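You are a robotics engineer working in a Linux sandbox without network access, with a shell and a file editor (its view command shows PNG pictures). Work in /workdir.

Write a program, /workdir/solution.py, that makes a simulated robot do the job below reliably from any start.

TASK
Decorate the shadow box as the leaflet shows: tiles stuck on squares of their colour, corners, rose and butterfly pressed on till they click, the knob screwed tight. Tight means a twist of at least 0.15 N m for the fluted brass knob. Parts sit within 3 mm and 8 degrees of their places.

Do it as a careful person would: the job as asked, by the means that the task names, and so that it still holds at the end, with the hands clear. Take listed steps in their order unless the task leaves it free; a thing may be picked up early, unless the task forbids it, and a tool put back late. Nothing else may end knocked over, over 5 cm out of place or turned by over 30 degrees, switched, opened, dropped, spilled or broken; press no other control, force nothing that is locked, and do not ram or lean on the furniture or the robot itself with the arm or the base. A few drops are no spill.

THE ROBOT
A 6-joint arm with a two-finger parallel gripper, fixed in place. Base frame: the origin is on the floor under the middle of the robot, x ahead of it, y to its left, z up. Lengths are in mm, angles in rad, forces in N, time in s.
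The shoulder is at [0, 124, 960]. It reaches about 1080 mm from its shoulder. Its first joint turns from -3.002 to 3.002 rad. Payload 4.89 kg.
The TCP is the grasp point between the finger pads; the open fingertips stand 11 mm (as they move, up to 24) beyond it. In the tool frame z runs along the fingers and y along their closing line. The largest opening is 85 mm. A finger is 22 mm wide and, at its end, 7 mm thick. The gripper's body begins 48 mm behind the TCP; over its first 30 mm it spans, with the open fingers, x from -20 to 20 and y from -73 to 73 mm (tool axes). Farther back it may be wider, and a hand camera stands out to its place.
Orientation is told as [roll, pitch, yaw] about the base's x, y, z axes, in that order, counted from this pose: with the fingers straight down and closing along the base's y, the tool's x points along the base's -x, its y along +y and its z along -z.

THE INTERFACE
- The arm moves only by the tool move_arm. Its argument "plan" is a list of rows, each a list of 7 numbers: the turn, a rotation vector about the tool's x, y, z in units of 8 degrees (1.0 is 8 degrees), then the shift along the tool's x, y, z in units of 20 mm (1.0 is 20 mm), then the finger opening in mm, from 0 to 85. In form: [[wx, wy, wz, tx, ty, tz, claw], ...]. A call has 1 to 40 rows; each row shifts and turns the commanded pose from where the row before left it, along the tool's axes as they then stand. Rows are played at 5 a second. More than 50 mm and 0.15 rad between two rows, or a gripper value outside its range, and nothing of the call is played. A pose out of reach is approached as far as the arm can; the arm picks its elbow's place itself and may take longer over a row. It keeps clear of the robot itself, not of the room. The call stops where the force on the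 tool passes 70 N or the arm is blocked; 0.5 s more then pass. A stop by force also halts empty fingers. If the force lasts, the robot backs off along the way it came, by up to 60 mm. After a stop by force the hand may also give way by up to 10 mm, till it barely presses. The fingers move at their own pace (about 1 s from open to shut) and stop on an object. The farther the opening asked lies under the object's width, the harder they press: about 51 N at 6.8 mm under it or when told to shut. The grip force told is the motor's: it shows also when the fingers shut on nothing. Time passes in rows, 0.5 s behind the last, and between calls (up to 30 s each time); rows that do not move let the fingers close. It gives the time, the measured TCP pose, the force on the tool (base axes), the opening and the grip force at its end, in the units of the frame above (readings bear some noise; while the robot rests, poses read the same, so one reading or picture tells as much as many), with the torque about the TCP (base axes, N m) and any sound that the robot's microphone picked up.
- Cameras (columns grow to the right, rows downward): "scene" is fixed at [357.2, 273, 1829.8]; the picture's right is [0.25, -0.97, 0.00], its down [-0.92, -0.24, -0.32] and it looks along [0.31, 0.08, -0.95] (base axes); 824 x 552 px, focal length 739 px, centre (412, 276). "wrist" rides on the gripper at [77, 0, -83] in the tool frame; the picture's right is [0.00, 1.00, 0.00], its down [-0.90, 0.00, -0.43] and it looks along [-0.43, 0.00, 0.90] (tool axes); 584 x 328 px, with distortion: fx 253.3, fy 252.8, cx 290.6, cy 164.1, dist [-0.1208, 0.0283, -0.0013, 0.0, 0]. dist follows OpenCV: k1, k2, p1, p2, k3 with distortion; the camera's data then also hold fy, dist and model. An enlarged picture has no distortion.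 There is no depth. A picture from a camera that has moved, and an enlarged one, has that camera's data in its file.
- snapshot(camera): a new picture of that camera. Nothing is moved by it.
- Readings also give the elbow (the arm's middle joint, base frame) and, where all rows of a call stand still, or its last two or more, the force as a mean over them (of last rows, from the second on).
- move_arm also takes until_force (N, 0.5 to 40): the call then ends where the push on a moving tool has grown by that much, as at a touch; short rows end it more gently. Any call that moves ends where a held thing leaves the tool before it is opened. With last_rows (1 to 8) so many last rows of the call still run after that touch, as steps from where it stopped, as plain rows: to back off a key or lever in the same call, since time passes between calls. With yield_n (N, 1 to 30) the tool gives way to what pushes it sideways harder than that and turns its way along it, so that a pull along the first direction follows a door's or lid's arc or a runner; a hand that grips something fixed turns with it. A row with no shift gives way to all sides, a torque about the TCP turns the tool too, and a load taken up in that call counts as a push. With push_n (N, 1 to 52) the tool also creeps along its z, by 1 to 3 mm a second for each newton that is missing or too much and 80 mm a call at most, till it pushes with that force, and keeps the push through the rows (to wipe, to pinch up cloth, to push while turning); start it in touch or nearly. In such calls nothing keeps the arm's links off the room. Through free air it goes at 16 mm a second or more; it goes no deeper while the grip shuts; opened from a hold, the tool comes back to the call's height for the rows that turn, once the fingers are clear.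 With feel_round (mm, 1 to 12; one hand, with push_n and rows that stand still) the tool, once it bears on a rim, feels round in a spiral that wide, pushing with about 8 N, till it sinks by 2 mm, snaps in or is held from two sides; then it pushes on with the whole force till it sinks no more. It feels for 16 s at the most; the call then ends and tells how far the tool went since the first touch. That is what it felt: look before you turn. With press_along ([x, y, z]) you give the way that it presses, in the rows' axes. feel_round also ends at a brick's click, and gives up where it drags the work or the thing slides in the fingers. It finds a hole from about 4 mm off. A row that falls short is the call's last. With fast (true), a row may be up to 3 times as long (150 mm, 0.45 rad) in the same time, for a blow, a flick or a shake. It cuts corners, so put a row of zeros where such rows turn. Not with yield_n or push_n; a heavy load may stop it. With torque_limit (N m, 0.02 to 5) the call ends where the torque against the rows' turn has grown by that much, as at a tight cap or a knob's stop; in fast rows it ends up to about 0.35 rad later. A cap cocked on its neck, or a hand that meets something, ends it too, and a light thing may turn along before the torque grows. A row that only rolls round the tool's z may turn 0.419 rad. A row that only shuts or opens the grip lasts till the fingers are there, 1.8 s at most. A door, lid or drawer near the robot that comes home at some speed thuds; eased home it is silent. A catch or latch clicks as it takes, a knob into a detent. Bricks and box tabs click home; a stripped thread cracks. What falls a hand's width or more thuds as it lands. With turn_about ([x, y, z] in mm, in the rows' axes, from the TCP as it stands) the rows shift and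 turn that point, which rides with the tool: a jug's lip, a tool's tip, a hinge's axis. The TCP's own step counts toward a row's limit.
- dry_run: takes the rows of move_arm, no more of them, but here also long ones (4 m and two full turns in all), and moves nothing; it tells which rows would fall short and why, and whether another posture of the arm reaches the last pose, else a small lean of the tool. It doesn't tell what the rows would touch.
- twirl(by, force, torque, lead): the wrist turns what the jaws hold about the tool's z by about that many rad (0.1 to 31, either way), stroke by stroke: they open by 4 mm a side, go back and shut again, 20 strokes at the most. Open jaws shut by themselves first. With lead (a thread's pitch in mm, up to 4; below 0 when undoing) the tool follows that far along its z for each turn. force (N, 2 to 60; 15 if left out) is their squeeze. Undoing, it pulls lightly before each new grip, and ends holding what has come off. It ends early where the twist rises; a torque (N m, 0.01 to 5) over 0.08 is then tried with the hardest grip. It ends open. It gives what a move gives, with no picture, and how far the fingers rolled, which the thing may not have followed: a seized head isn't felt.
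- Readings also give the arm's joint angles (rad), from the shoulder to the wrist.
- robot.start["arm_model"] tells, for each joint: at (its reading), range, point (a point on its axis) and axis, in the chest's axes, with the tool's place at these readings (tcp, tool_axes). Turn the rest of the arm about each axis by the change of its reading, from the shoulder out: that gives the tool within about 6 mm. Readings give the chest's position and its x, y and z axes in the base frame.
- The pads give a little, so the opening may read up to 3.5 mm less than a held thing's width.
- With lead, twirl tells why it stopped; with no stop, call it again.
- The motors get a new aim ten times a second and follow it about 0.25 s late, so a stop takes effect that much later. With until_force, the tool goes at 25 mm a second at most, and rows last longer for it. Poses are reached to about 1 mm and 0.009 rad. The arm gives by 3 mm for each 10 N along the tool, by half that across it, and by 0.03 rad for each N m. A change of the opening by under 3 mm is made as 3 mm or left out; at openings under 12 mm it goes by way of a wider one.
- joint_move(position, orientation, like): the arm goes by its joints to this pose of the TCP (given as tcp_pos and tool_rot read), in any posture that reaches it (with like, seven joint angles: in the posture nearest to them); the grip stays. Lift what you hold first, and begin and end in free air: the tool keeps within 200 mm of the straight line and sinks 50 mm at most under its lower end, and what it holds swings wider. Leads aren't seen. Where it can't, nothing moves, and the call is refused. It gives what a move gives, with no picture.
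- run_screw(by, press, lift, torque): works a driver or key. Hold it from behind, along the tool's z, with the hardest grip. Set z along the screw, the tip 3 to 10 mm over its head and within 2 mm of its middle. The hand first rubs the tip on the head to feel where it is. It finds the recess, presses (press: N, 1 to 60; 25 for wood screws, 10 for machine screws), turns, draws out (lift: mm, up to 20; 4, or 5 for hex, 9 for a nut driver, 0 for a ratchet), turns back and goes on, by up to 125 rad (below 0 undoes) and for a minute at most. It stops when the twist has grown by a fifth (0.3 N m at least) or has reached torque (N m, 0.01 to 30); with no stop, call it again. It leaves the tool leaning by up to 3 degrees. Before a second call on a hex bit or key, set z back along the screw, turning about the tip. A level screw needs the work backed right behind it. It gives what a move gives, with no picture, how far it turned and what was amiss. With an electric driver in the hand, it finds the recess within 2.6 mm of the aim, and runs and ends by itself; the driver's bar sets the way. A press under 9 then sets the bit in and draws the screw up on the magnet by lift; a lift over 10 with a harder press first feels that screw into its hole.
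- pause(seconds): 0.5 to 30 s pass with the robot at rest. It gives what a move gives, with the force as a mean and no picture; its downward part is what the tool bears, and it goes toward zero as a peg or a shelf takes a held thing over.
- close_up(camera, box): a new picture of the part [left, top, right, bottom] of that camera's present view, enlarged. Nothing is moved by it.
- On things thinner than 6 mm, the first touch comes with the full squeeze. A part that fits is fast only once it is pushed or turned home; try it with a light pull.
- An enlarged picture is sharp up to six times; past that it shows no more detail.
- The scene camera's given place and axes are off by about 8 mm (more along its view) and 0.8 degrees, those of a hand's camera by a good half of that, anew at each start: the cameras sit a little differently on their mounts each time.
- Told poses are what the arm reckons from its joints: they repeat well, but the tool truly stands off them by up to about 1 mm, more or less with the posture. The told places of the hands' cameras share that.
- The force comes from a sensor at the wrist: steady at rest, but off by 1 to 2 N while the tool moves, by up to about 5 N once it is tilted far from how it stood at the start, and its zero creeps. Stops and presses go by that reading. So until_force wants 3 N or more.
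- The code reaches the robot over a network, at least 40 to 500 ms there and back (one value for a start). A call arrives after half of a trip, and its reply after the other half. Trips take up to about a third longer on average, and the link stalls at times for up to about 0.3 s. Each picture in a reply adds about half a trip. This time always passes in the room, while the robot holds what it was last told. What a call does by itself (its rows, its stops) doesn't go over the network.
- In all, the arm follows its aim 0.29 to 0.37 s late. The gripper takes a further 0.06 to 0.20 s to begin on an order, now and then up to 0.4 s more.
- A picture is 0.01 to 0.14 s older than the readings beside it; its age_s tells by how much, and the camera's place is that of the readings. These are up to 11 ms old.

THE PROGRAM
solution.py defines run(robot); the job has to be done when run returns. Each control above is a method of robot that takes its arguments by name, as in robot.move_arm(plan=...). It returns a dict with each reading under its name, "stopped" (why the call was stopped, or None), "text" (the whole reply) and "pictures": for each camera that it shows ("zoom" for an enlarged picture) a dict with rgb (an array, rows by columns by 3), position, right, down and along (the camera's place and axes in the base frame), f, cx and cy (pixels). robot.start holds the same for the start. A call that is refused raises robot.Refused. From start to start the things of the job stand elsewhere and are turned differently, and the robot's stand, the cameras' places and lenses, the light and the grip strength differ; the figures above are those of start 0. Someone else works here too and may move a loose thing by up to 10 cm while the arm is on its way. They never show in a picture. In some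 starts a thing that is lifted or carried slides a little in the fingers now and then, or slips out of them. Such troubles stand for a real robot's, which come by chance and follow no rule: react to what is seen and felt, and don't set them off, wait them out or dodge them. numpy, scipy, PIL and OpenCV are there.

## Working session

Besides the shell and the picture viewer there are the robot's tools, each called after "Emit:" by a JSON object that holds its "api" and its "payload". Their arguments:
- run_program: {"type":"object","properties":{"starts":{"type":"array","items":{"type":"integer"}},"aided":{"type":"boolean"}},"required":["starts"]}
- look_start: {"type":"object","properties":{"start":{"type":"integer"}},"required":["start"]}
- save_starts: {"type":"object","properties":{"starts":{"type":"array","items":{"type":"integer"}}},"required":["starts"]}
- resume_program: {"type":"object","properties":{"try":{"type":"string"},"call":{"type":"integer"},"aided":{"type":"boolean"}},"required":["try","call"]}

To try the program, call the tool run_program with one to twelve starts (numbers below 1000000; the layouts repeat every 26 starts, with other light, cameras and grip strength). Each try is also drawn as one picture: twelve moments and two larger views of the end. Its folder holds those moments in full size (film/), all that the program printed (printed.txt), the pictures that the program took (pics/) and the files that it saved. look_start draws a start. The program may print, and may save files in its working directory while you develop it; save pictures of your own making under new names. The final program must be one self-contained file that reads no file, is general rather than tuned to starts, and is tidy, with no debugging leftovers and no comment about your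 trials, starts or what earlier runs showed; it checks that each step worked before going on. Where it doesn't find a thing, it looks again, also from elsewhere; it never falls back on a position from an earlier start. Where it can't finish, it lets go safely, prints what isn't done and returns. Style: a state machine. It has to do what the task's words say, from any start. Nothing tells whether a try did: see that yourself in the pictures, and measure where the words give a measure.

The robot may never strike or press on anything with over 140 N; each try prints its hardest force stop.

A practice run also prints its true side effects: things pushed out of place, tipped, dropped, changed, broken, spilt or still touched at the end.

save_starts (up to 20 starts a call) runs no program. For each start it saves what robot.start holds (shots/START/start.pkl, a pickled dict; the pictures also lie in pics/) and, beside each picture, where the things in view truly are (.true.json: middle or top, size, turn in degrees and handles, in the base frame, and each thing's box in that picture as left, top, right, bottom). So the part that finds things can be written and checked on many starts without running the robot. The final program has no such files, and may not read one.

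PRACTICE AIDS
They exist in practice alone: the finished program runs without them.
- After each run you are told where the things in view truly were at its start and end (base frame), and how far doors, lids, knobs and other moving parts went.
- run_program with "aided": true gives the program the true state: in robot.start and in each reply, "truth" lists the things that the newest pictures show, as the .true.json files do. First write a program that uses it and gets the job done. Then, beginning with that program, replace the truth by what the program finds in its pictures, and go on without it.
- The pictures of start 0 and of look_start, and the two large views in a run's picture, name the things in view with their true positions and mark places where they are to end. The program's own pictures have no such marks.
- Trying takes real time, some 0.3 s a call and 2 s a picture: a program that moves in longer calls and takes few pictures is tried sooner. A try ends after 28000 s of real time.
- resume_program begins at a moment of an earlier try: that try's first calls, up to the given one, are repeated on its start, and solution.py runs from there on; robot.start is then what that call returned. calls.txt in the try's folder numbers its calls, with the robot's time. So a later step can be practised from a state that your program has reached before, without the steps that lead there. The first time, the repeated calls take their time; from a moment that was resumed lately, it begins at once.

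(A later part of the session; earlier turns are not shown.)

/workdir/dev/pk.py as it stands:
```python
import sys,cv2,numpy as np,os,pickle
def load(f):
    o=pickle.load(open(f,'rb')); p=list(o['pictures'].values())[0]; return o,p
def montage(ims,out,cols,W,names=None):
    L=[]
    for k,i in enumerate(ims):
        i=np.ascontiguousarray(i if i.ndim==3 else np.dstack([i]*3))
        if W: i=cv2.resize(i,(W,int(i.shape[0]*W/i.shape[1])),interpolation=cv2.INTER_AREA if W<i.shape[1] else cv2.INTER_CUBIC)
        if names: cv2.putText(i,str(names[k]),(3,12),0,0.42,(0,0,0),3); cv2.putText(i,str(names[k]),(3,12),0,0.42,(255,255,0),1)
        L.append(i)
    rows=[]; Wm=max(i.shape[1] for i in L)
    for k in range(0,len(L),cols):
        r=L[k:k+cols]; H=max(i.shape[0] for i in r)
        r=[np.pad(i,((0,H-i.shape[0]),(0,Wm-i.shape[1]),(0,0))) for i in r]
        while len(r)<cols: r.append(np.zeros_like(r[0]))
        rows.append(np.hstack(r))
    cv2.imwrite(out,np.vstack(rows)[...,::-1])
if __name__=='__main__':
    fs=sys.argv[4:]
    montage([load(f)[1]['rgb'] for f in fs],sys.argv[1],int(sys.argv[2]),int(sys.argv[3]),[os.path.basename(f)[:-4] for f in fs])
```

```bash
cd /workdir; cat src/75_planning.py; sed -n 1,50p src/40_pictures.py
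```

```text
# ---------------------------------------------------------------- planning moves

GAP = 4.5
HOVER = 45.0
STRAIGHT = 0.2
LINK_ROOM = (54, 54, 54, 56, 62, 68, 68, 70, 74)  # kept free round each point of Kinematics.links


@lru_cache(maxsize=None)
def grips(kind):
    """Poses of the tool in a part's frame, each with a lift off the ground and a cost; cheapest first."""
    found = []
    rises = (0, 2.5, 5, 7) if kind is KNOB else (0, 1.2, 2.4)
    for closing, lean, spot, rise in product(kind.closings, np.radians(np.arange(-180, 180, 5)), kind.spots, rises):
        if abs(lean) > 1.3 and kind not in (KNOB, ROSE):
            continue
        y = heading(np.radians(closing))
        z = rotation(y * lean) @ -UP
        x = np.cross(y, z)
        tip = np.array([spot, 0, kind.waist]) + (kind.waist - kind.floor) * z
        if abs(lean) <= 1.3 and kind is not KNOB:
            tip += x * np.sign(x[2]) * min(6, 15 * abs(lean))
            tip[2] = kind.floor + 11 * abs(x[2])
        cost = 10 * abs(lean) + 2 * rise / rises[-1] + 0.05 * abs(spot)
        if kind is TRIM:
            cost += 16 * abs(y[0])
        if kind is BUTTERFLY:
            cost += 4 * y[1] ** 2
            tip[2] += 1.5 * ramp(abs(y[1]), 0.3, 0.5)
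        tool = frame(tip - tip_length(kind.width) * z, np.column_stack([x, y, z]))
        found.append((cost, tool, rise))
    return sorted(found, key=lambda grip: grip[0])


def lean_of(held):
    """The angle between the fingers and the axis of a part, from its pose in the tool's frame."""
    return angle_between(held[:3, 2], -UP)


def opening_for(kind, held):
    """How wide the fingers open to go round a part; the trim may be taken askew."""
    skew = np.arcsin(abs(held[1, 0])) if kind is TRIM else 0
    return round((kind.width + 2 * GAP + 14 * np.sin(skew)) / np.cos(skew), 1)


class Planner:
    """Chooses poses and ways that the arm reaches and that touch nothing."""

    def __init__(self, arm, bench):
        self.arm = arm
        self.kinematics = arm.kinematics
        self.bench = bench
        self.link = np.array([ball(radius) for radius in LINK_ROOM])

    def room(self, tool, terrain, hand):
        """The least room to spare under the hand and the wrist."""
        points, wanted = hand
        links = self.kinematics.links(tool)[:, None] + self.link
        return min((terrain.room(apply(tool, points)) - wanted).min(), terrain.room(links).min())

    def free(self, tool, terrain, hand, margin=6.0):
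        return self.kinematics.reaches(tool, margin) and self.room(tool, terrain, hand) >= 0

    def above(self, tool, lift):
        """The pose lifted, and drawn in where the arm would not reach it otherwise."""
        tool = shifted(tool, lift * UP)
        for _ in range(60):
            if self.kinematics.slack(tool) < 2:
                tool = shifted(tool, -2 * self.kinematics.outward(tool[:3, 3]))
        return tool

    def route(self, end, load=NOTHING):
        """Waypoints to a pose: up, across at the lowest safe height, and down."""
        kinematics, start = self.kinematics, self.arm.aim
        terrain = self.bench.crowded(10)
        np.maximum(terrain.cells, self.bench.desk[2, 3] + BOARD_HEIGHT + KNOB_SHAPE.height, out=terrain.cells)
        hand = np.vstack([hand_points(self.arm.width)[0], hand_points(self.arm.claw)[0], load]), 10.0
        tips = np.array([apply(pose, (0, 0, TIP)) for pose in (start, end)])
        halfway = apply(inverse(self.bench.desk), tips.mean(0))
        front = apply(self.bench.desk, (-70, np.clip(halfway[1], -330, 330), 0))
        for height, detour in sorted(product((55, 70, 90, 115, 150, 200, 260, 330), (0, 1)),
                                     key=lambda option: option[0] + 70 * option[1]):
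            heights = np.maximum(tips[:, 2], self.bench.desk[2, 3] + height)
            way = [self.above(pose, lift) for pose, lift in zip((start, end), heights - tips[:, 2])]
            if detour:
                turning = np.r_[front[:2], heights.mean() + TIP]
                way[1:1] = [kinematics.pose(turning, pose[:3, 2], kinematics.roll(pose)) for pose in way]
            legs = (pose for a, b in zip(way, way[1:]) for pose in kinematics.between(a, b, 15))
            if all(kinematics.slack(pose) > 0 and self.room(pose, terrain, hand) >= 0 for pose in legs):
                return way + [end]
        raise Setback("there is no clear way")

    def vantages(self, point, distance, sides=(0.0,), roll=0.0):
        """Tool poses that show a point to the hand camera, at these places across its picture."""
        kinematics, terrain = self.kinematics, self.bench.crowded(10)
        sight = self.bench.fixed()
        hand = hand_points(self.arm.claw)[0], 22.0
        options = []
        for lean, turn, far in product(np.arange(-0.3, 1.0, 0.1), np.linspace(-2.8, 2.8, 15), (1, 1.3, 1.7)):
            tool = kinematics.pose(point + 150 * UP, unit(np.tan(lean) * kinematics.outward(point) - UP), turn)
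            tools = [shifted(tool, point - apply(tool @ MOUNT, far * distance * unit((side / far, -0.18, 1))))
                     for side in sides]
            eyes = np.array([apply(pose, MOUNT[:3, 3]) for pose in tools])
            rays = point + (eyes - point) * np.linspace(0.1, 1, 30)[:, None, None]
            cost = (3 * max(angle_between(eyes.mean(0) - point, UP), 0.3) + abs(lean) + 0.4 * abs(turn - roll)
                    + 2 * (sight.room(rays).min(0) < 8).sum() + 6 * far)
            options.append((cost, tools))
        for _, tools in sorted(options, key=lambda option: option[0]):
            if all(self.free(tool, terrain, hand) for tool in tools):
                return tools
        raise Setback("there is nowhere to look from")

    def seatings(self, place, held, terrain):
        """The ways round, as poses in the box's frame, in which a part held like this can be put on; best first."""
        kind, found = place.kind, []
        hand = hand_points(kind.width + 2 * GAP)
        for yaw in np.arange(kind.symmetry) * 2 * np.pi / kind.symmetry:
            seat = place.seat @ frame(yaw=yaw)
            tool = self.bench.box @ seat @ inverse(held)
            roll = self.kinematics.roll(tool)
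            if abs(roll) < self.kinematics.max_roll - 0.08 and self.free(shifted(tool, 2 * UP), terrain, hand, 10):
                found.append((0.3 * abs(roll), seat))
        return sorted(found, key=lambda option: option[0])

    def grasp(self, part, places):
        """The tool pose in which a part is best taken, if the fingers can get at it."""
        terrains = self.bench.fixed(), self.bench.crowded(3, without=part)
        return self.best_grip(part.kind, part.pose, places, terrains)[1]

    def best_grip(self, kind, pose, places, terrains, best_cost=np.inf):
        """The cost and the tool pose of the best grip; best is one that also serves to put the part on."""
        fixed, crowded = terrains
        shut = hand_points(kind.width)
        best = None
        for cost, grip, rise in grips(kind):
            if cost >= best_cost:
                break
            tool = shifted(pose @ grip, rise * UP)
            if tool[2, 2] > -0.4 or not self.free(tool, fixed, shut):
                continue
            held = inverse(tool) @ pose
            hand = hand_points(opening_for(kind, held))
            way_in = [tool @ frame((0, 0, -back)) for back in (0, 8, 20, HOVER)]
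            cost += 0.3 * abs(self.kinematics.roll(tool)) + 0.5 * angle_between(tool[:3, 2], -UP)
            if cost >= best_cost or not all(self.free(step, fixed, hand) for step in way_in):
                continue
            cost += 2 * max((crowded.room(apply(step, hand[0])) < 0).sum() for step in way_in)
            direct = places if lean_of(held) < STRAIGHT else []
            cost += min((seat[0] for place in direct for seat in self.seatings(place, held, fixed)), default=4)
            camera_beneath = held[0, 2] < 0 and lean_of(held) > 1
            cost += 8 * camera_beneath
            if cost < best_cost:
                best_cost, best = cost, tool
        return best_cost, best

    def fingertips_on(self, point, step, terrain):
        """The most upright tool pose in which the shut fingertips can touch a point and take it a step along."""
        kinematics, hand = self.kinematics, hand_points(0)
        for lean, side, roll in product(np.arange(0, 1.1, 0.15), (0, 0.7, -0.7), (0, 0.8, -0.8, 1.6, -1.6, 2.4, -2.4)):
            outward = rotation(UP * (side - step[5] / 2)) @ kinematics.outward(point)
            tool = kinematics.pose(point, unit(np.tan(lean) * outward - UP), roll)
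            tips = apply(tool, grid([-11, 11], [-7, 7], [tip_length(0)]))
            tool = shifted(tool, point - tips[tips[:, 2] < tips[:, 2].min() + 0.5].mean(0))
            if all(self.free(shifted(slid(tool, point, step * share), up * UP), terrain, hand)
                   for share, up in ((0, 1), (1, 1), (0.5, 1), (0, 20))):
                return tool
        return None

    def ways_out(self, part, obstacles):
        """The steps that would take a part onto open ground where the fingers get at it."""
        kind, crowded = part.kind, self.bench.crowded(2, without=part)
        some_grips = [(shifted(grip, rise * UP), hand_points(opening_for(kind, inverse(grip))))
                      for _, grip, rise in grips(kind)[::1 + len(grips(kind)) // 120]]
        shifts, turns = np.arange(-75, 76, 15), np.arange(-1.5, 1.6, 0.3) if kind is TRIM else [0]
        steps = grid(shifts, shifts, [0], [0], [0], turns)
        poses = [nudged(part.pose, step) for step in steps]
        return steps[[obstacles.overlap(kind.shape, pose) < 0.05 and self.bench.on_table(pose[:3, 3], 25)
                      and any(self.free(pose @ grip, crowded, hand) for grip, hand in some_grips) for pose in poses]]

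    def drag(self, part):
        """How to slide a part toward where the fingers get at it: the tool's pose, the spot touched, its step."""
        kind, obstacles = part.kind, self.bench.crowded(0, without=part)
        toward_robot = np.r_[-150 * self.kinematics.outward(part.pose[:3, 3]), 0, 0, 0]
        goals = np.vstack([self.ways_out(part, obstacles), toward_robot])
        options = []
        for length, spot, way in product((25, 45), (0, -48, 48) if kind is TRIM else (0,), np.radians(ANY_WAY)):
            point, shift = apply(part.pose, (spot, 0, kind.shape.height)), length * heading(way)
            trailing = np.cross(spot * part.pose[:3, 0], shift)[2] / (spot ** 2 + kind.shape.radius ** 2 / 2)
            step = np.r_[shift, trailing * UP]
            sweep = [slid(part.pose, point, step * share) for share in (0.25, 0.5, 0.75, 1)]
            left = np.linalg.norm((goals - difference(sweep[-1], part.pose)) * (1, 1, 1, 0, 0, 60), axis=1)
            overlap = np.mean([obstacles.overlap(kind.shape, pose) for pose in sweep])
            if overlap < 1 and self.bench.on_table(sweep[-1][:3, 3], 25):
                options.append((np.sort(left)[:12].mean() + 150 * overlap, point, step))
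        for _, point, step in sorted(options, key=lambda option: option[0]):
            tool = self.fingertips_on(point, step, obstacles)
            if tool is not None:
                return tool, point, step
        raise Setback(f"the fingers cannot get at the {kind.name}")

    def clear_spots(self, kind, near, terrain):
        """Spots of level ground in easy reach on which a part may be laid, best first."""
        bench, kinematics = self.bench, self.kinematics
        local = grid(np.arange(-120, 81, 12), np.arange(-440, 441, 12), [0])
        spots = apply(bench.desk, local)
        spots[:, 2] = terrain.height(spots)
        level = terrain.level_round(spots)
        costs = (np.linalg.norm(spots - near, axis=1) + abs(local[:, 0] + 30)
                 + 25 * np.maximum(max(kind.shape.radius + 10, 45) - level, 0))
        return [spots[k] for k in np.argsort(costs)
                if level[k] > kind.width / 2 + 3 and not bench.over_box(spots[k])
                and spots[k, 2] < bench.desk[2, 3] + BOARD_HEIGHT + 1
                and kinematics.slack(kinematics.pose(spots[k] + 40 * UP, -UP, 0)) > 25]

    def resting_place(self, kind, held):
        """A tool pose that lays the held part down upright, else so that it tips upright, else anyhow."""
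        kinematics, terrain = self.kinematics, self.bench.crowded(4)
        hand = hand_points(kind.width + 2 * GAP)
        spots = self.clear_spots(kind, (self.arm.pose @ held)[:3, 3], terrain)[:120:3]
        hinge = unit(np.cross(inverse(held)[:3, 2], -UP))
        tilts = (0, 0.15, 1.57) if kind is KNOB else (0, 0.5, 0.9, 1.05, 1.15, 1.25, 1.57)
        for tilt, spot in product(tilts + (lean_of(held),), spots):
            options = []
            for yaw in np.radians(ANY_WAY):
                pose = frame(axes=rotation(UP * yaw) @ rotation(hinge * tilt))
                under = np.r_[apply(pose, kind.shape.middle)[:2], apply(pose, kind.shape.corners)[:, 2].min()]
                pose = shifted(pose, spot - under)
                tool = pose @ inverse(held)
                if (tool[2, 2] < -0.25 and np.ptp(terrain.height(apply(pose, kind.shape.points))) < 0.1
                        and all(self.free(shifted(tool, up * UP), terrain, hand) for up in (3, HOVER))):
                    options.append((abs(kinematics.roll(tool)) + 5 * pose[:3, 2] @ kinematics.outward(spot), tool))
            if options:
                return min(options, key=lambda option: option[0])[1]
        raise Setback(f"there is no room to lay the {kind.name} down")


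# ---------------------------------------------------------------- pictures

class Picture:
    """A picture without distortion, and the pose of the camera that took it."""

    def __init__(self, data, correction=np.eye(4), white=(1, 1, 1)):
        u, _, v = np.linalg.svd(np.column_stack([data["right"], data["down"], data["along"]]))
        self.told = frame(data["position"], u @ v)
        self.pose = self.told @ correction
        self.f = data["f"]
        self.centre = np.array([data["cx"], data["cy"]])
        self.rgb = np.asarray(data["rgb"], np.float32) / np.float32(white)
        self.hidden = np.zeros(self.rgb.shape[:2], np.uint8)

    @property
    def tool(self):
        return self.told @ inverse(MOUNT)

    def project(self, points):
        local = apply(inverse(self.pose), points)
        return self.f * local[..., :2] / np.maximum(local[..., 2:], 1.0) + self.centre

    def rays(self, pixels):
        flat = (np.asarray(pixels, float) - self.centre) / self.f
        return unit(np.concatenate([flat, np.ones_like(flat[..., :1])], -1)) @ self.pose[:3, :3].T

    def at_height(self, pixels, height):
        rays = self.rays(pixels)
        return self.pose[:3, 3] + rays * (height - self.pose[2, 3]) / rays[..., 2:]

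    def scale_at(self, point):
        """Pixels for each millimetre."""
        return self.f / apply(inverse(self.pose), point)[2]

    def shows(self, pixels, margin=0):
        size = np.array(self.rgb.shape[1::-1])
        return np.all((pixels >= margin) & (pixels <= size - 1 - margin), axis=-1)

    def hide(self, points):
        """Marks what lies behind a convex body as not to be relied on."""
        pixels = self.project(points[apply(inverse(self.pose), points)[:, 2] > 1]) - self.centre
        pixels /= np.maximum(np.linalg.norm(pixels, axis=1, keepdims=True) / 9999, 1)
        if len(pixels):
            cv2.fillConvexPoly(self.hidden, cv2.convexHull(np.int32(pixels + self.centre)), 1)

    def clear(self, pixels):
        column, row = np.int32(np.clip(pixels, 0, np.array(self.hidden.shape[::-1]) - 1)).T
        return self.shows(pixels, 4) & (self.hidden[row, column].T == 0)

    def plan_view(self, image, plane, half, cell):
```

```bash
cd /workdir; grep -n "survey #\|locate\[\|!!" runs/046_start1022/log.txt | sed -n '18,40p' | cut -c1-200; cat dev/pics.py; cat dev/ov.py
```

```text
222:   locate[95] #580 corner agree 0.92 [168.2 653.5 738. ] yaw -45 tilt 0.0 | truth d [-0.93  0.51 -0.47] yaw -0.1 tilt 0
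238:   locate[102] #615 corner agree 0.91 [218.8 602.7 738.1] yaw 45 tilt 0.0 | truth d [-2.2   0.59 -0.4 ] yaw 0.1 tilt 0
255:   locate[109] #654 corner agree 0.93 [262.3 561.1 737.6] yaw 45 tilt 0.0 | truth d [-1.69  0.   -0.91] yaw -0.3 tilt 0
272:   locate[116] #695 corner agree 0.29 [611.  299.1 725.5] yaw 39 tilt 0.0 | truth d [-10.07   4.95 -14.01] yaw -5.7 tilt 0
273:  !! locate Setback('no corner lies where one seemed to') w 85.0
275:   survey #699 keyh(135,331)0.87 knob(5,422)0.86 rose(43,251)0.85 butt(-14,327)0.84 corn(-43,-231)0.36
277:   survey #701 keyh(135,331)0.86 knob(5,422)0.86 rose(42,253)0.85 butt(-14,327)0.84 corn(-43,-231)0.36
279:   survey #703 keyh(135,331)0.86 knob(5,422)0.85 butt(-15,328)0.84 rose(42,252)0.77 corn(-43,-231)0.36
281:   survey #705 keyh(135,331)0.86 knob(5,422)0.85 butt(-15,328)0.84 rose(42,252)0.77 corn(-43,-231)0.36
283:   survey #707 keyh(135,331)0.86 knob(5,422)0.85 butt(-15,328)0.84 rose(42,252)0.77 corn(-43,-231)0.36
285:   survey #709 keyh(135,331)0.86 butt(-16,326)0.85 knob(7,425)0.84 rose(43,251)0.75 keyh(136,484)0.51 knob(111,514)0.44 corn(-43,-231)0.36
287:   survey #711 keyh(135,331)0.86 butt(-16,326)0.85 knob(7,425)0.84 rose(43,254)0.74 keyh(136,484)0.51 knob(111,514)0.44
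289:   survey #713 keyh(135,331)0.86 butt(-16,326)0.85 knob(7,425)0.84 rose(43,254)0.74 keyh(136,484)0.51 knob(111,514)0.44
291:   survey #715 keyh(135,331)0.86 butt(-16,326)0.85 knob(7,425)0.84 rose(43,254)0.74 keyh(136,484)0.51 knob(111,514)0.44
293:   survey #717 knob(9,423)0.86 butt(-17,327)0.86 keyh(135,331)0.85 rose(41,251)0.81 keyh(136,484)0.51 knob(111,514)0.44
295:   survey #719 keyh(136,330)0.87 knob(6,423)0.84 butt(-15,326)0.84 rose(42,252)0.78 knob(95,360)0.53 keyh(136,484)0.51 knob(111,514)0.44
297:   survey #721 keyh(135,331)0.87 knob(6,423)0.84 butt(-15,326)0.84 rose(42,252)0.78 keyh(136,484)0.51 knob(111,514)0.44 knob(95,360)0.26
299:   survey #723 keyh(135,331)0.87 knob(6,423)0.84 butt(-15,326)0.84 rose(42,252)0.78 keyh(136,484)0.51 knob(111,514)0.44 knob(95,360)0.26
301:   survey #725 keyh(136,329)0.85 butt(-17,325)0.85 knob(8,426)0.84 rose(42,252)0.78 knob(98,365)0.55 keyh(136,484)0.51 knob(111,514)0.44
303:   survey #727 keyh(136,329)0.85 butt(-17,325)0.85 knob(8,426)0.84 rose(42,252)0.78 knob(98,365)0.55 keyh(136,484)0.51 knob(111,514)0.44
305:   survey #729 keyh(136,329)0.85 butt(-17,325)0.85 knob(8,426)0.84 rose(42,252)0.78 knob(98,365)0.55 keyh(136,484)0.51 knob(111,514)0.44
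307:   survey #731 keyh(136,329)0.85 butt(-17,325)0.85 knob(8,426)0.84 rose(42,252)0.78 knob(98,365)0.55 keyh(136,484)0.51 knob(111,514)0.44
309:   survey #733 rose(42,253)0.88 butt(-16,328)0.88 keyh(134,332)0.85 knob(9,421)0.85 keyh(136,484)0.51 knob(111,514)0.44 knob(98,365)0.28
exec(open('/workdir/dev/lib.py').read())
size=int(sys.argv[1]); ims=[];names=[]
for a in sys.argv[2:]:
    r,idx=a.split(':')
    for i in idx.split(','):
        im=cv2.imread(picfile(r,i))[...,::-1]; h,w=im.shape[:2]
        ims.append(cv2.resize(np.ascontiguousarray(im[:,(w-h)//2:(w+h)//2]),(size,size),interpolation=cv2.INTER_AREA)); names.append(f'{r[-3:]} {i}')
montage(ims,'tmp/a.png',1500//size,0,names)
exec(open('/workdir/dev/lib.py').read())
d=RUN(sys.argv[1]); size=int(sys.argv[2]); ims=[];names=[]
for i in map(int,sys.argv[3:]):
    f=d['fits'][i]
    for v in views_of(f):
        v.picture.rgb[v.picture.hidden>0]+=np.float32([0,0,40])
        ims.append(overlay(v,globals()[f['shape']],f['pose'],1.5,size,1.2)); names.append(f"{i} {f['agree']:.2f}")
montage(ims,'tmp/a.png',1500//size,0,names)
```

```bash
cd /workdir; sed -n 50,99p src/40_pictures.py; python dev/pics.py 370 046_start1022:534,537,547,576,693,695,699
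```

```text
    def plan_view(self, image, plane, half, cell):
        """An image of this picture laid on a plane (rows along its x); zero where it is hidden."""
        ticks = np.arange(-round(half / cell), round(half / cell) + 1) * cell
        pixels = self.project(apply(plane, grid(ticks, ticks, [0]))).reshape(len(ticks), -1, 2)
        smooth = blur(image, 0.4 * cell * abs(self.scale_at(plane[:3, 3])))
        return sample(smooth, pixels) * self.clear(pixels)


def blur(image, sigma):
    return cv2.GaussianBlur(image, (0, 0), float(np.clip(sigma, 0.3, 30)))


def sample(image, pixels):
    pixels = np.clip(pixels, -9999, 9999).astype(np.float32)
    return cv2.remap(image, pixels[..., 0], pixels[..., 1], cv2.INTER_LINEAR,
                     borderMode=cv2.BORDER_REPLICATE)


class HandCamera:
    def __init__(self, robot, arm):
        self.robot = robot
        self.arm = arm
        self.lens = robot.start["pictures"]["wrist"]
        self.correction = np.eye(4)
        self.white = np.ones(3)

    def look(self, point, radius):
        """An enlarged picture that holds a ball of this radius round the point."""
        lens = self.lens
        size = np.array(lens["rgb"].shape[1::-1], float)
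        local = apply(inverse(self.arm.pose @ MOUNT @ self.correction), point)
        flat = local[:2] / local[2]
        r2 = flat @ flat
        middle = [lens["cx"], lens["cy"]] + lens["f"] * flat * (
            1 + lens["dist"][0] * r2 + lens["dist"][1] * r2 * r2)
        half = size / size[1] * np.clip(lens["f"] * radius / local[2], size[1] / 12, size[1] / 2)
        middle = np.clip(middle, half, size - half)
        box = np.clip(np.r_[middle - half, middle + half], 0, np.r_[size, size])
        reply = self.robot.close_up(camera="wrist", box=box.tolist())
        picture = Picture(reply["pictures"]["zoom"], self.correction, self.white)
        self.arm.agree_with(picture.tool)
        inner, tip = self.arm.width / 2 - 0.7, tip_length(self.arm.width) + 1
        pad = grid([-12, 12], [inner, inner + 10], [tip, tip - 40])
        back = grid([-12, 12], [inner + 16], [tip - 20])
        link = grid([-18, 18], [inner + 5, inner + 30], [tip - 36, -50])
        for body, side in product((np.vstack([pad, back]), link), (-1, 1)):
            picture.hide(apply(picture.tool, body * [1, side, 1]))
        return picture
```

View /workdir/tmp/a.png

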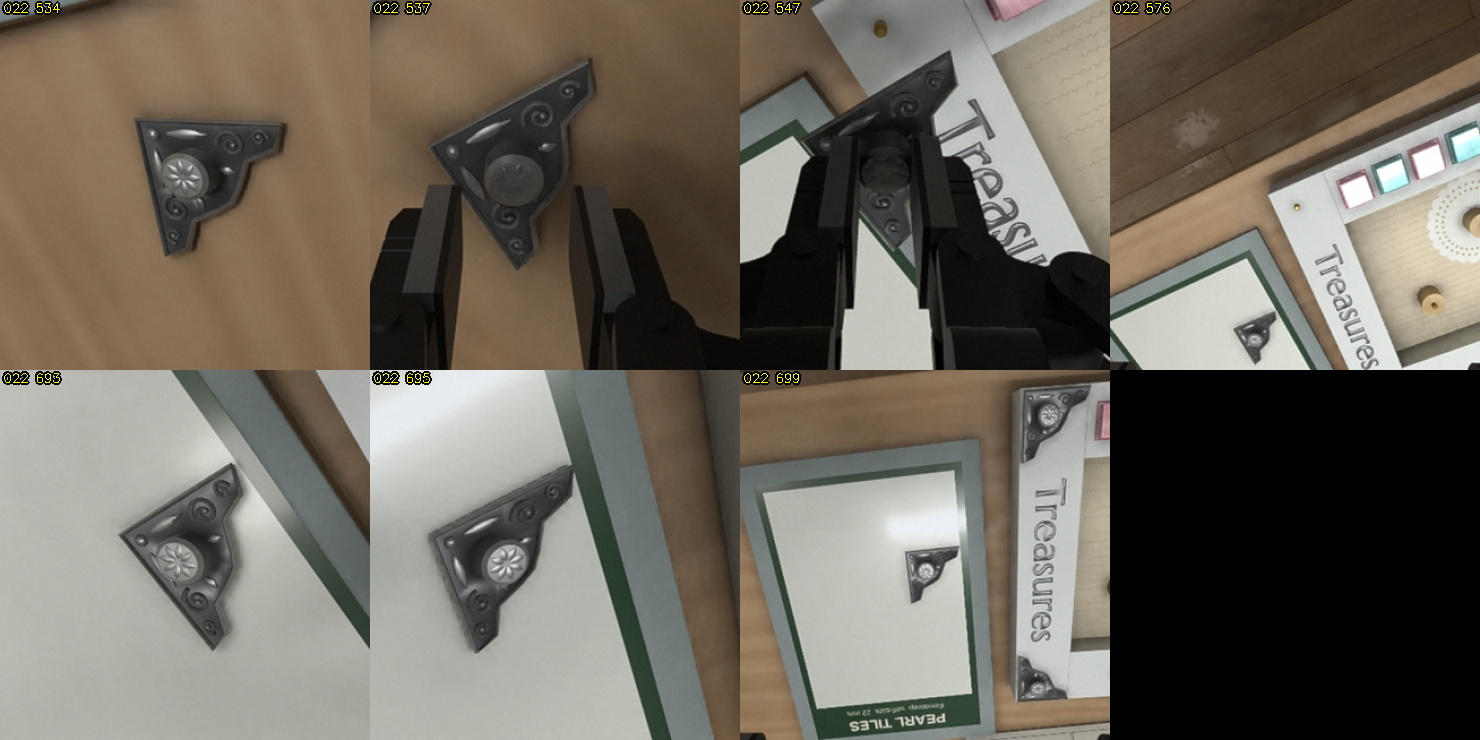

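```bash
cd /workdir; sed -n 1,62p src/50_finding.py; sed -n 1,60p src/60_fitting.py; grep -h "feel_round" runs/0[34]*/log.txt | sed 's/.*first touch//' | cut -c1-200 | tail -20
```

```text
# ---------------------------------------------------------------- finding things

def ramp(value, zero, one):
    return np.clip((value - zero) / (one - zero), 0, 1)


def chroma(rgb, sigma=0.8):
    """How much redder and how much bluer than green each pixel is, as logarithms."""
    logs = np.log(blur(rgb, sigma) + 3)
    return logs[..., 0] - logs[..., 1], logs[..., 2] - logs[..., 1]


def tile_score(picture, tint, top_only):
    """A tile's colour without thin printed lines, or else without its darker sides, which mirror the ground."""
    if not top_only:
        return cv2.morphologyEx(tint, cv2.MORPH_OPEN, cv2.getStructuringElement(cv2.MORPH_ELLIPSE, (15, 15)))
    light = blur(picture.rgb.max(2), 0.8)
    typical = np.average(light, weights=tint ** 4 * light ** 2 + 1e-6)
    return tint * np.minimum(light / typical, 1.05) ** 2


def colour_score(picture, colour):
    """For each pixel, how much it looks like this material."""
    red, blue = chroma(picture.rgb)
    if colour.startswith("teal"):
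        tint = ramp(-red, 0.12, 0.26) * ramp(blue - 0.3 * red, -0.05, 0.03)
        return tile_score(picture, tint, colour.endswith("top"))
    if colour.startswith("pink"):
        tint = ramp(red, 0.06, 0.16) * ramp(blue + 0.45 * red, -0.04, 0.06) * ramp(red - blue, -0.05, 0.05)
        return tile_score(picture, tint, colour.endswith("top"))
    if colour == "purple":
        return ramp(blue - np.maximum(red, 0), 0.08, 0.26)
    if colour == "cool":
        return 2 * blue
    if colour == "copper":
        return ramp(red + 0.5 * blue, 0.14, 0.26) * ramp(-blue, 0.05, 0.2)
    if colour == "brass":
        return ramp(-blue - 1.9 * red, 0.0, 0.2) * ramp(-blue, 0.28, 0.48) * ramp(red, -0.02, 0.06)
    if colour == "pewter":
        return ramp(abs(red + blue - 0.06), 0.12, 0.05) * ramp(abs(red - blue), 0.4, 0.15)
    if colour == "pewter on white":
        return 1.4 * colour_score(picture, "pewter") * ramp(colour_score(picture, "dark"), 0.12, 0.4)
    if colour == "wood":
        return ramp(red, 0.06, 0.18) * ramp(-blue, 0.08, 0.22)
    if colour == "white":
        return ramp(picture.rgb[..., 2] / np.percentile(picture.rgb[..., 2], 99), 0.6, 0.85)
    light = np.log(blur(picture.rgb.mean(2), 0.8) + 10)
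    return light if colour == "light" else np.percentile(light, 90) - light


def match(plan, plane, cell, outlines, rim, yaws, count=1, apart=20.0):
    """Places where a plan view is high inside the outlines and low just round them, best first."""
    reach = int((max(np.linalg.norm(o, axis=1).max() for o in outlines) + rim) / cell) + 2
    best = np.full(plan.shape, -np.inf, np.float32)
    best_yaw = np.zeros(plan.shape, np.float32)
    for yaw in yaws:
        inside = np.zeros((2 * reach + 1,) * 2, np.uint8)
        polygons = [(o @ rotation(UP * yaw)[:2, :2].T / cell + reach)[:, ::-1] for o in outlines]
        cv2.fillPoly(inside, [np.int32(np.round(o * 16)) for o in polygons], 1, shift=4)
        around = (inside == 0) & (ndimage.distance_transform_edt(inside == 0) <= rim / cell)
        kernel = np.float32(inside / inside.sum() - around / around.sum())
        value = cv2.filter2D(np.float32(plan), -1, kernel, borderType=cv2.BORDER_CONSTANT)
# ---------------------------------------------------------------- measuring poses

def silhouette(shape, project, size):
    """The mask of a shape whose points the given function takes to pixels."""
    mask = np.zeros(size, np.uint8)
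    for solid in shape.solids:
        rings = np.int32(np.clip(project(solid), -9999, 9999) * 16)
        for ring in rings:
            cv2.fillPoly(mask, [ring], 1, shift=4)
        beside = np.roll(rings, 1, axis=1)
        for wall in np.stack([rings[:-1], rings[1:], beside[1:], beside[:-1]], 2).reshape(-1, 4, 2):
            cv2.fillConvexPoly(mask, wall, 1, shift=4)
    return mask


class View:
    """A picture made ready for fitting an outline; the second colour serves where the first shows no edge."""

    def __init__(self, picture, colours):
        self.picture = picture
        self.scores = [np.float32(colour_score(picture, colour)) for colour in colours]
        self.sharp = blur(picture.rgb, 0.7)

    def mask(self, shape, pose):
        return silhouette(shape, lambda points: self.picture.project(apply(pose, points)), self.sharp.shape[:2])

    def outline(self, shape, pose):
        """Points of the shape that lie on its outline, with the outward direction in the picture."""
        mask = self.mask(shape, pose)
        contours = cv2.findContours(mask, cv2.RETR_LIST, cv2.CHAIN_APPROX_NONE)[0]
        rim = np.vstack(contours or [np.zeros((0, 1, 2), int)])[::3, 0]
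        rim = rim[self.picture.clear(rim)]
        slope = np.gradient(blur(np.float32(mask), 2))
        normals = -unit(np.stack([s[rim[:, 1], rim[:, 0]] for s in slope[::-1]], 1))
        pixels = self.picture.project(apply(pose, shape.points))
        near = cKDTree(pixels).query(rim + normals, k=3)[1]
        outermost = np.einsum("nkd,nd->nk", pixels[near], normals).argmax(1)
        return shape.points[near[np.arange(len(rim)), outermost]], normals

    def edges(self, shape, pose, width):
        """Where the picture has the shape's edges: points, normals, pixels and weights."""
        picture = self.picture
        scale = picture.scale_at(apply(pose, shape.middle))
        points, normals = self.outline(shape, pose)
        outer = len(points)
        fine = width < 0.7
        for ring, tangents in shape.marks if fine else ():
            way = unit(picture.project(apply(pose, ring + tangents)) - picture.project(apply(pose, ring)))
            points, normals = np.vstack([points, ring]), np.vstack([normals, way[:, ::-1] * [1, -1]])
        pixels = picture.project(apply(pose, points))
        if not outer:
            return points, normals, pixels, np.zeros(len(points))
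        spread = max(width * scale, 1.2)
        steps = np.linspace(-3, 3, 37) * spread
        lines = pixels[:, None] + normals[:, None] * steps[:, None]
        steps = (steps[1:] + steps[:-1]) / 2
        window = np.exp(-0.5 * (steps / spread) ** 2)
        fall, weights = 0, np.zeros(len(points))
        for score in self.scores:
            profiles = sample(blur(score, max(0.3 * spread, 1.0)), lines)
: [0.0, -0.2, -5.5] | stopped in row 2: it sank and bears again, or is held from two sides; the commanded pose is now the measured one
: [1.0, 0.8, -6.4] | heard: snap | stopped in row 2: it sank and bears again, or is held from two sides; the commanded pose is now the measured one
: [-2.0, 0.0, -3.8] | stopped in row 2: it sank and bears again, or is held from two sides; the commanded pose is now the measured one
: [0.4, -1.3, -5.1] | stopped in row 2: it sank and bears again, or is held from two sides; the commanded pose is now the measured one
: [-7.7, -6.2, -1.6]
: [1.7, -0.2, -6.4] | heard: snap | stopped in row 2: it sank and bears again, or is held from two sides; the commanded pose is now the measured one
: [1.6, -0.3, -6.4] | heard: snap | stopped in row 2: it sank and bears again, or is held from two sides; the commanded pose is now the measured one
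: [-2.2, -0.9, -6.4] | heard: snap | stopped in row 2: it sank and bears again, or is held from two sides; the commanded pose is now the measured one
: [1.1, -0.7, -6.4] | heard: snap | stopped in row 2: it sank and bears again, or is held from two sides; the commanded pose is now the measured one
: [-0.4, -0.4, 0.1] | stopped in row 2: it sank and bears again, or is held from two sides; the commanded pose is now the measured one
: [1.9, 0.3, -5.3] | stopped in row 2: it sank and bears again, or is held from two sides; the commanded pose is now the measured one
: [0.1, 0.6, -5.4] | heard: snap | stopped in row 2: it sank and bears again, or is held from two sides; the commanded pose is now the measured one
: [1.2, 0.3, -6.5] | heard: snap | stopped in row 2: it sank and bears again, or is held from two sides; the commanded pose is now the measured one
: [1.6, 0.8, -5.3] | stopped in row 2: it sank and bears again, or is held from two sides; the commanded pose is now the measured one
: [1.8, 0.7, -5.2] | stopped in row 2: it sank and bears again, or is held from two sides; the commanded pose is now the measured one
```

```bash
cd /workdir; cat dev/lib.py | head -70; grep -n "feel_round" runs/046_start1022/calls.txt | cut -c1-400
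```

```text
import glob,sys,pickle,time,json
sys.path.insert(0,'/workdir/dev')
from pk import montage,load
for _f in sorted(glob.glob('/workdir/src/*.py')): exec(compile(open(_f).read(),_f,'exec'))
np.set_printoptions(precision=2,suppress=True,linewidth=170)
def D(s): return pickle.load(open(glob.glob(f'/workdir/runs/00[89]_start{s}/data.pkl')[0],'rb'))
def white_of(d):
    p=Picture(d['pics'].get('cal0_0') or d['pics']['cal0'],d['C']); pts=np.array([(a*sx,b*sy,0) for a,b in ((90,90),(95,118),(118,95)) for sx in(1,-1) for sy in (1,-1)])
    px=p.project(apply(d['B'],pts)); c=np.median(sample(blur(p.rgb,2),px[p.shows(px)][None])[0],0); return c/c[1]
def overlay(view,shape,pose,crop=1.25,size=230,gain=1.3):
    p=view.picture; im=np.uint8(np.clip(p.rgb*gain,0,255)); c=p.project(apply(pose,shape.middle)); r=crop*shape.radius*p.scale_at(apply(pose,shape.middle)); k=size/2/r
    M=np.array([[k,0,size/2-k*c[0]],[0,k,size/2-k*c[1]]]); im=cv2.warpAffine(im,M,(size,size),flags=cv2.INTER_CUBIC)
    pts,n,px,w=view.edges(shape,pose,0.3)
    for q,ww in zip(p.project(apply(pose,pts)),w):
        q=M@[*q,1]; cv2.circle(im,(int(q[0]*8),int(q[1]*8)),4,(0,255,0) if ww>0.5 else (255,0,0),-1,cv2.LINE_AA,3)
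    return im
def unpk(q):
    p=Picture.__new__(Picture); p.__dict__.update(q); p.rgb=np.float32(cv2.imdecode(q['rgb'],1)); p.hidden=np.unpackbits(q['hidden'])[:p.rgb[...,0].size].reshape(p.rgb.shape[:2]); return p
def RUN(r): return pickle.load(open(glob.glob(f'/workdir/runs/{r}*/data.pkl')[0],'rb'))
def views_of(f): return [View(unpk(q),f['colours']) for q in f['pics']]
def setup(r,at=None):
    d=RUN(r); n=max(k for k in d['snaps'] if at is None or k<=at); s=pickle.loads(d['snaps'][n])
    class R: start=d['start']
    arm=Arm(R); arm.read(s['reply']); arm.__dict__.update(s['arm']); b=Bench(s['desk'],s['box']); b.heaps=s['heaps']; b.places=leaflet([c if c in TILES else 'pink' for c in (s['colours']+['pink']*10)[:10]])
    for p,x in zip(b.places,s['done']): p.done=x
    b.loose=[Part([k for k in KINDS if k.name==n][0],p,sc) for n,p,sc in s['loose']]
    return d,arm,b,Planner(arm,b)
def picfile(r,call):
    calls=[int(l.split()[0]) for l in open(f'/workdir/runs/{r}/calls.txt') if 'close_up' in l]
    files=sorted(glob.glob(f'/workdir/runs/{r}/pics/*_zoom.png'),key=lambda f:int(f.split('/')[-1].split('_')[0]))
    return files[int(np.argmin(abs(np.array(calls)-int(call))))]
```

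```bash
cd /workdir; cat dev/hook.py | cut -c1-200 | head -120
```

```text
# ---- development hooks
import pickle,time,traceback
np.set_printoptions(precision=2,suppress=True,linewidth=200)
_L=open('log.txt','w')
def log(*a): print(*a,file=_L,flush=True)
_T={}; _T0=time.time(); CAP=5400
class Spy:
    def __init__(s,r): s._r=r; s.start=r.start; s.Refused=r.Refused; s.n=0; s.truth=r.start.get('truth',[]); s.verbose=False
    def __getattr__(s,name):
        def call(**k):
            t0=time.time(); o=getattr(s._r,name)(**k); s.n+=1; _T[name]=_T.get(name,0)+time.time()-t0
            if o.get('pictures'): s.truth=o.get('truth',[])
            opt={a:round(float(b),2) for a,b in k.items() if a not in('plan','camera','box','press_along')}
            extra=[l for l in o['text'].split('\n') if l.split(':')[0] not in ('clock','tcp_pos','tool_rot','ft_force','moment','grip_width','gripper_force','joint angles','elbow','chest position','ch
            if name not in('close_up','snapshot') and (set(opt)-{'until_force'} or (o['stopped'] and 'was asked' not in o['text']) or 'heard' in o['text'].lower() or s.verbose):
                log(f'   #{s.n} {name}',opt,'z%.1f'%o['tcp_pos'][2],'F',o.get('mean force',o['ft_force']),'M',o['moment'],'w',o['grip_width'],' | '.join(extra)[:300])
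            return o
        return call
_FITS=[]
def _pk(p): return dict(told=p.told,pose=p.pose,f=p.f,centre=p.centre,rgb=cv2.imencode('.png',np.uint8(np.clip(p.rgb,0,255)))[1],hidden=np.packbits(p.hidden))
def _wrap(owner,name,after):
    get=(lambda:owner[name]) if isinstance(owner,dict) else (lambda:getattr(owner,name)); f=get()
    def g(*a,**k):
        r=f(*a,**k); after(r,*a,**k); return r
    owner.__setitem__(name,g) if isinstance(owner,dict) else setattr(owner,name,g)
_NAMES={id(v):k for k,v in list(globals().items()) if isinstance(v,Shape)}
def _near(p):
    t=min(SPY.truth,key=lambda t:np.linalg.norm(p-t.get('centre',[0,0,0])),default=None)
    return t if t and np.linalg.norm(p-t.get('centre',[0,0,0]))<25 else None
def _vs(shape,pose):
    p=apply(pose,(TILE_SHAPE if shape is TILE_TOP else shape).middle); t=_near(p)
    return ('| truth d %s yaw %.1f tilt %s'%(p-t['centre'],np.degrees(wrap(yaw_of(pose)-np.radians(t['yaw']),np.pi/2 if shape is TILE_TOP else 2*np.pi)),t['tilt']) if t else ''),t
def _fit(r,shape,views,pose,freedom,*a,**k):
    if len(views)==1:
        d=difference(r[0],pose); R=views[0].picture.tool[:3,:3]; s,t=_vs(shape,r[0]) if shape not in (PIN,DOT) else ('',None)
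        log(f'   fit[{len(_FITS)}] #{SPY.n}',_NAMES[id(shape)],'agree %.2f'%r[1],'d(tool)',d[:3]@R,np.degrees(d[3:]@R).round(1),s)
        _FITS.append(dict(shape=_NAMES[id(shape)],pics=[_pk(v.picture) for v in views],guess=pose,pose=r[0],agree=r[1],truth=t,freedom=freedom,colours=views[0].colours))
def _rest(r,kind,views,guess,ground):
    s,t=_vs(kind.shape,r[0]); log(f'   locate[{len(_FITS)}] #{SPY.n}',kind.name,'agree %.2f'%r[1],r[0][:3,3].round(1),'yaw %.0f tilt %.1f'%(np.degrees(yaw_of(r[0])),np.degrees(tilt_of(r[0]))),s)
    _FITS.append(dict(shape=_NAMES[id(kind.face[0])],kind=kind.name,pics=[_pk(v.picture) for v in views],guess=guess,pose=r[0],agree=r[1],truth=t,colours=kind.face[1]))
_wrap(globals(),'fit',_fit); _wrap(globals(),'resting_pose',_rest)
_wrap(View,'__init__',lambda r,s,p,c:setattr(s,'colours',c))
_wrap(Eyes,'survey',lambda r,s,*a,**k:log(f'   survey #{SPY.n}',' '.join('%s(%.0f,%.0f)%.2f'%(p.kind.name[:4],*apply(inverse(s.bench.desk),p.pose[:3,3])[:2],p.score) for p in s.bench.loose)))
_wrap(globals(),'calibrate',lambda r,v,h:log('   calibrate',len(v),r[0][:3,3],r[1][:3,3],'yaw %.2f rms %.2f'%(np.degrees(yaw_of(r[1])),r[2])))
_wrap(globals(),'find_boards',lambda r,*a,**k:log('   boards %.2f'%r[0],r[1][:3,3],'%.1f'%np.degrees(yaw_of(r[1]))))
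_SNAPS={}
def _snap(j):
    b=j.bench; a=j.arm
    _SNAPS[SPY.n]=pickle.dumps(dict(desk=b.desk,box=b.box,colours=[p.kind.colours[0] for p in b.places[:10]],done=[p.done for p in b.places],loose=[(p.kind.name,p.pose,p.score) for p in b.loose],heaps
def _restore(robot):
    import glob
    r,n=[l.split() for l in open('/workdir/dev/resume.txt') if abs(float([c.split()[1] for c in open(f'/workdir/runs/{l.split()[0]}/calls.txt') if c.split()[0]==l.split()[1]][0])-robot.start['clock'])
    robot.start=dict(d['start'],pictures=dict(wrist=dict(s['lens'],rgb=np.zeros(s['lens']['rgb'])))); robot.n=int(n)
    j=Job(robot); b=j.bench; b.desk,b.box,b.heaps=s['desk'],s['box'],s['heaps']; b.places=leaflet(s['colours'])
    for p,x in zip(b.places,s['done']): p.done=x
    b.loose=[Part([k for k in KINDS if k.name==n][0],p,sc) for n,p,sc in s['loose']]
    j.eyes.camera.correction,j.eyes.camera.white=s['C'],s['white']; j.arm.read(s['reply']); j.arm.__dict__.update(s['arm'])
    j.find_box=lambda:State.CHOOSE; j.unreviewed=b.places[:10]
    return j
def _save(job):
    b=job.bench
    pickle.dump(dict(fits=_FITS,desk=b.desk,box=b.box,C=job.eyes.camera.correction,white=job.eyes.camera.white,heaps=b.heaps,snaps=_SNAPS,start={k:v for k,v in job.robot.start.items() if k!='pictures'
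def _state(name):
    f=getattr(Job,name)
    def g(s):
        if name=='choose': _snap(s)
        if time.time()-_T0>CAP: raise RuntimeError('real time cap')
        if name not in('choose','check','pick'): log(('' if name=='locate' else '  ')+name.upper(),f'#{SPY.n}',s.part.kind.name if s.part and name=='locate' else '')
        try: return f(s)
        except Exception as e: log('  !!',name,repr(e),'w',s.arm.width); raise
    setattr(Job,name,g)
for _s in State:
    if _s is not State.DONE: _state(_s.name.lower())
_wrap(Planner,'grasp',lambda r,s,p,pl,*a:r is not None and log('   grasp open',opening_for(p.kind,inverse(r)@p.pose),'lean %.0f tooltilt %.0f roll %.1f slack %.0f'%(np.degrees(lean_of(inverse(r)@p.pos
_wrap(Planner,'drag',lambda r,s,p:log('   drag tooltilt %.0f'%(180-np.degrees(tilt_of(r[0]))),r[2],'to',slid(p.pose,*r[1:])[:3,3]))
_wrap(Hand,'take',lambda r,s,*a:log('   took w',s.arm.width,s.held[:3,3]))
_wrap(Hand,'lower_onto',lambda r,s,seat,e=0:log('   put_on',(s.arm.pose@s.held-seat)[:3,3],'F',s.arm.force))
_wrap(Hand,'press_with_fingertips',lambda r,s,*a:log('   press_on %.2f'%r))
_wrap(Arm,'bear',lambda r,s,f:(f>7 or f==STICKING[-1] and s.claw==0) and log('   bear',f,s.force,'z %.1f'%s.pose[2,3]))
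def run(robot):
    global SPY
    SPY=robot=Spy(robot); job=_restore(robot) if robot.start['clock']>1 else Job(robot); t0=time.time()
    try: job.run()
    except Exception: log(traceback.format_exc()); print('crash')
    log('real',time.time()-t0,_T,'cpu',time.process_time()); _save(job)
    try: _score(job)
    except Exception: log(traceback.format_exc())
def _truths(job,box,spots):
    ts={}
    for xy in spots:
        job.eyes.camera.look(apply(box,(*xy,0)),60)
        for t in SPY.truth:
            if 'centre' in t: ts[(t['name'],*t['centre'])]=t
    return list(ts.values())
def _score(job):
    if 'truth' not in job.robot.start: return
    b=job.bench; arm=job.arm; K=arm.kinematics; box=b.box; arm.claw=85
    arm.move(*job.planner.route(job.planner.vantages(box[:3,3],420)[0]))
    ts=_truths(job,box,[(0,0),(-103,-60),(60,-103),(0,110)]); tb=[t for t in ts if 'gessoed' in t['name']][0]
    box=frame((*tb['centre'][:2],tb['foot_top_z'][0]+36),yaw=yaw_of(box) if abs(wrap(yaw_of(box)-np.radians(tb['yaw'])))<0.0095 else np.radians(tb['yaw'])); out=[]; bad=[]
    for p in b.places:
        s=box@p.seat; m=apply(s,p.kind.shape.middle); c=[t for t in ts if p.kind.name.split()[0] in t['name']]
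        t=min(c,key=lambda t:np.linalg.norm(m-t['centre']),default=None)
        if not t: continue
        e=np.linalg.norm(m-t['centre']); y=np.degrees(wrap(yaw_of(s)-np.radians(t['yaw']),2*np.pi/p.kind.symmetry))*(p.kind.symmetry<5)
        out.append('%s %.1f/%.0f/%d'%(p.kind.name[:4],e,y,t['tilt']))
        if e>2.2 or abs(y)>5 or t['tilt']>3: bad.append(out[-1])
    log('SCORE',' '.join(out)); print('SCORE',bad or 'ok')
    if TILT and not bad and all(p.done for p in b.places): _tilt(job,box)
def _tilt(job,box,tries=3):
    b=job.bench; arm=job.arm; K=arm.kinematics; fixed=Bench(b.desk,shifted(box,-99*UP)).fixed(); opts=[]
    for k in range(2):
      for dx in (0,40):
        tool=box@frame((103,0,-3),rotation(UP*(k+.5)*np.pi)@np.diag([-1,1,-1])); hinge=box@frame((-127,0,-36)); path=[]
        for a in range(0,73,2):
            p=hinge@frame(axes=rotation((0,-np.radians(a),0)))@inverse(hinge)@tool
            if not job.planner.free(p,fixed,hand_points(48)) or np.linalg.norm((K.links(p)-K.base)[:,:2],axis=1)[:6].min()<190: break
            path.append(p)
        opts.append((len(path),-abs(K.roll(tool)),dx,path))
```

```bash
cd /workdir; n=$(grep -n "did not get there" runs/046_start282/log.txt | head -1 | cut -d: -f1); sed -n "$((n-16)),$((n+24))p" runs/046_start282/log.txt | cut -c1-200; grep -c "did not get there" runs/046_start282/log.txt
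```

```text
   fit[113] #666 BOX_TOP agree 0.57 d(tool) [-0.17  0.19  0.  ] [ 0. -0.  0.] | truth d [-0.55  1.61  7.23] yaw 0.4 tilt 0
   fit[114] #667 PIN agree 0.97 d(tool) [-0.42  0.23  0.  ] [-0.  0. -0.] 
   fit[115] #668 CORNER_SHAPE agree 0.94 d(tool) [ 0.26 -0.01  0.  ] [ 0.  -0.  -0.8] | truth d [ 0.26  1.84 -0.55] yaw 0.2 tilt 0
  FASTEN #668 
   put_on [0.04 0.02 2.06] F [-0.49 -0.35  4.59]
   bear 16.0 [-0.58 -0.91 15.77] z 795.8
   #683 move_arm {} z795.3 F [-3.07, -3.02, 23.76] M [0.0, 0.06, 0.06] w 14.8 heard: snap
   bear 30.0 [-3.01 -2.6  24.17] z 794.8
   fit[116] #689 BOX_TOP agree 0.59 d(tool) [ 0.6  -0.36  0.  ] [ 0. -0. -0.] | truth d [0.28 1.48 7.23] yaw 0.4 tilt 0
   fit[117] #690 CORNER_SHAPE agree 0.79 d(tool) [-1.09 -0.93 -0.01] [ 0.  -0.  -0.1] | truth d [ 0.79  0.39 -1.22] yaw -0.5 tilt 0
LOCATE #690 keyhole trim
   locate[118] #694 keyhole trim agree 0.97 [671.9 780.1 737.5] yaw 104 tilt 0.0 | truth d [-0.12  1.1  -1.5 ] yaw -0.1 tilt 0
   grasp open 44.1 lean 20 tooltilt 20 roll -0.8 slack 7
   fit[119] #697 TRIM_SHAPE agree 0.89 d(tool) [-0.3  -0.21  0.11] [ 0.2 -0.   0.5] | truth d [ 0.1   1.42 -1.5 ] yaw -0.7 tilt 0
   took w 30.4 [-6.07  0.   30.93]
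  LAY_DOWN #702 
  !! lay_down Setback("the arm did not get there (stopped in row 6: the force on the tool changed by as much as was asked; the commanded pose now lies on the row's line, as far along as the tool got)"
  RECOVER #704 
  LAY_DOWN #705 
  !! lay_down Setback("the arm did not get there (stopped in row 6: the force on the tool changed by as much as was asked; the commanded pose now lies on the row's line, as far along as the tool got)"
  !! recover Setback("the arm did not get there (stopped in row 6: the force on the tool changed by as much as was asked; the commanded pose now lies on the row's line, as far along as the tool got)")
  RECOVER #707 
  LAY_DOWN #708 
  !! lay_down Setback("the arm did not get there (stopped in row 6: the force on the tool changed by as much as was asked; the commanded pose now lies on the row's line, as far along as the tool got)"
  !! recover Setback("the arm did not get there (stopped in row 6: the force on the tool changed by as much as was asked; the commanded pose now lies on the row's line, as far along as the tool got)")
  RECOVER #710 
  LAY_DOWN #711 
  !! lay_down Setback("the arm did not get there (stopped in row 6: the force on the tool changed by as much as was asked; the commanded pose now lies on the row's line, as far along as the tool got)"
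  !! recover Setback("the arm did not get there (stopped in row 6: the force on the tool changed by as much as was asked; the commanded pose now lies on the row's line, as far along as the tool got)")
  RECOVER #713 
  LAY_DOWN #714 
  !! lay_down Setback("the arm did not get there (stopped in row 7: the force on the tool changed by as much as was asked; the commanded pose now lies on the row's line, as far along as the tool got)"
  !! recover Setback("the arm did not get there (stopped in row 7: the force on the tool changed by as much as was asked; the commanded pose now lies on the row's line, as far along as the tool got)")
  RECOVER #716 
  LAY_DOWN #717 
  !! lay_down Setback("the arm did not get there (stopped in row 6: the force on the tool changed by as much as was asked; the commanded pose now lies on the row's line, as far along as the tool got)"
  !! recover Setback("the arm did not get there (stopped in row 6: the force on the tool changed by as much as was asked; the commanded pose now lies on the row's line, as far along as the tool got)")
  RECOVER #719 
  LAY_DOWN #720 
  !! lay_down Setback("the arm did not get there (stopped in row 7: the force on the tool changed by as much as was asked; the commanded pose now lies on the row's line, as far along as the tool got)"
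  !! recover Setback("the arm did not get there (stopped in row 7: the force on the tool changed by as much as was asked; the commanded pose now lies on the row's line, as far along as the tool got)")
77
```

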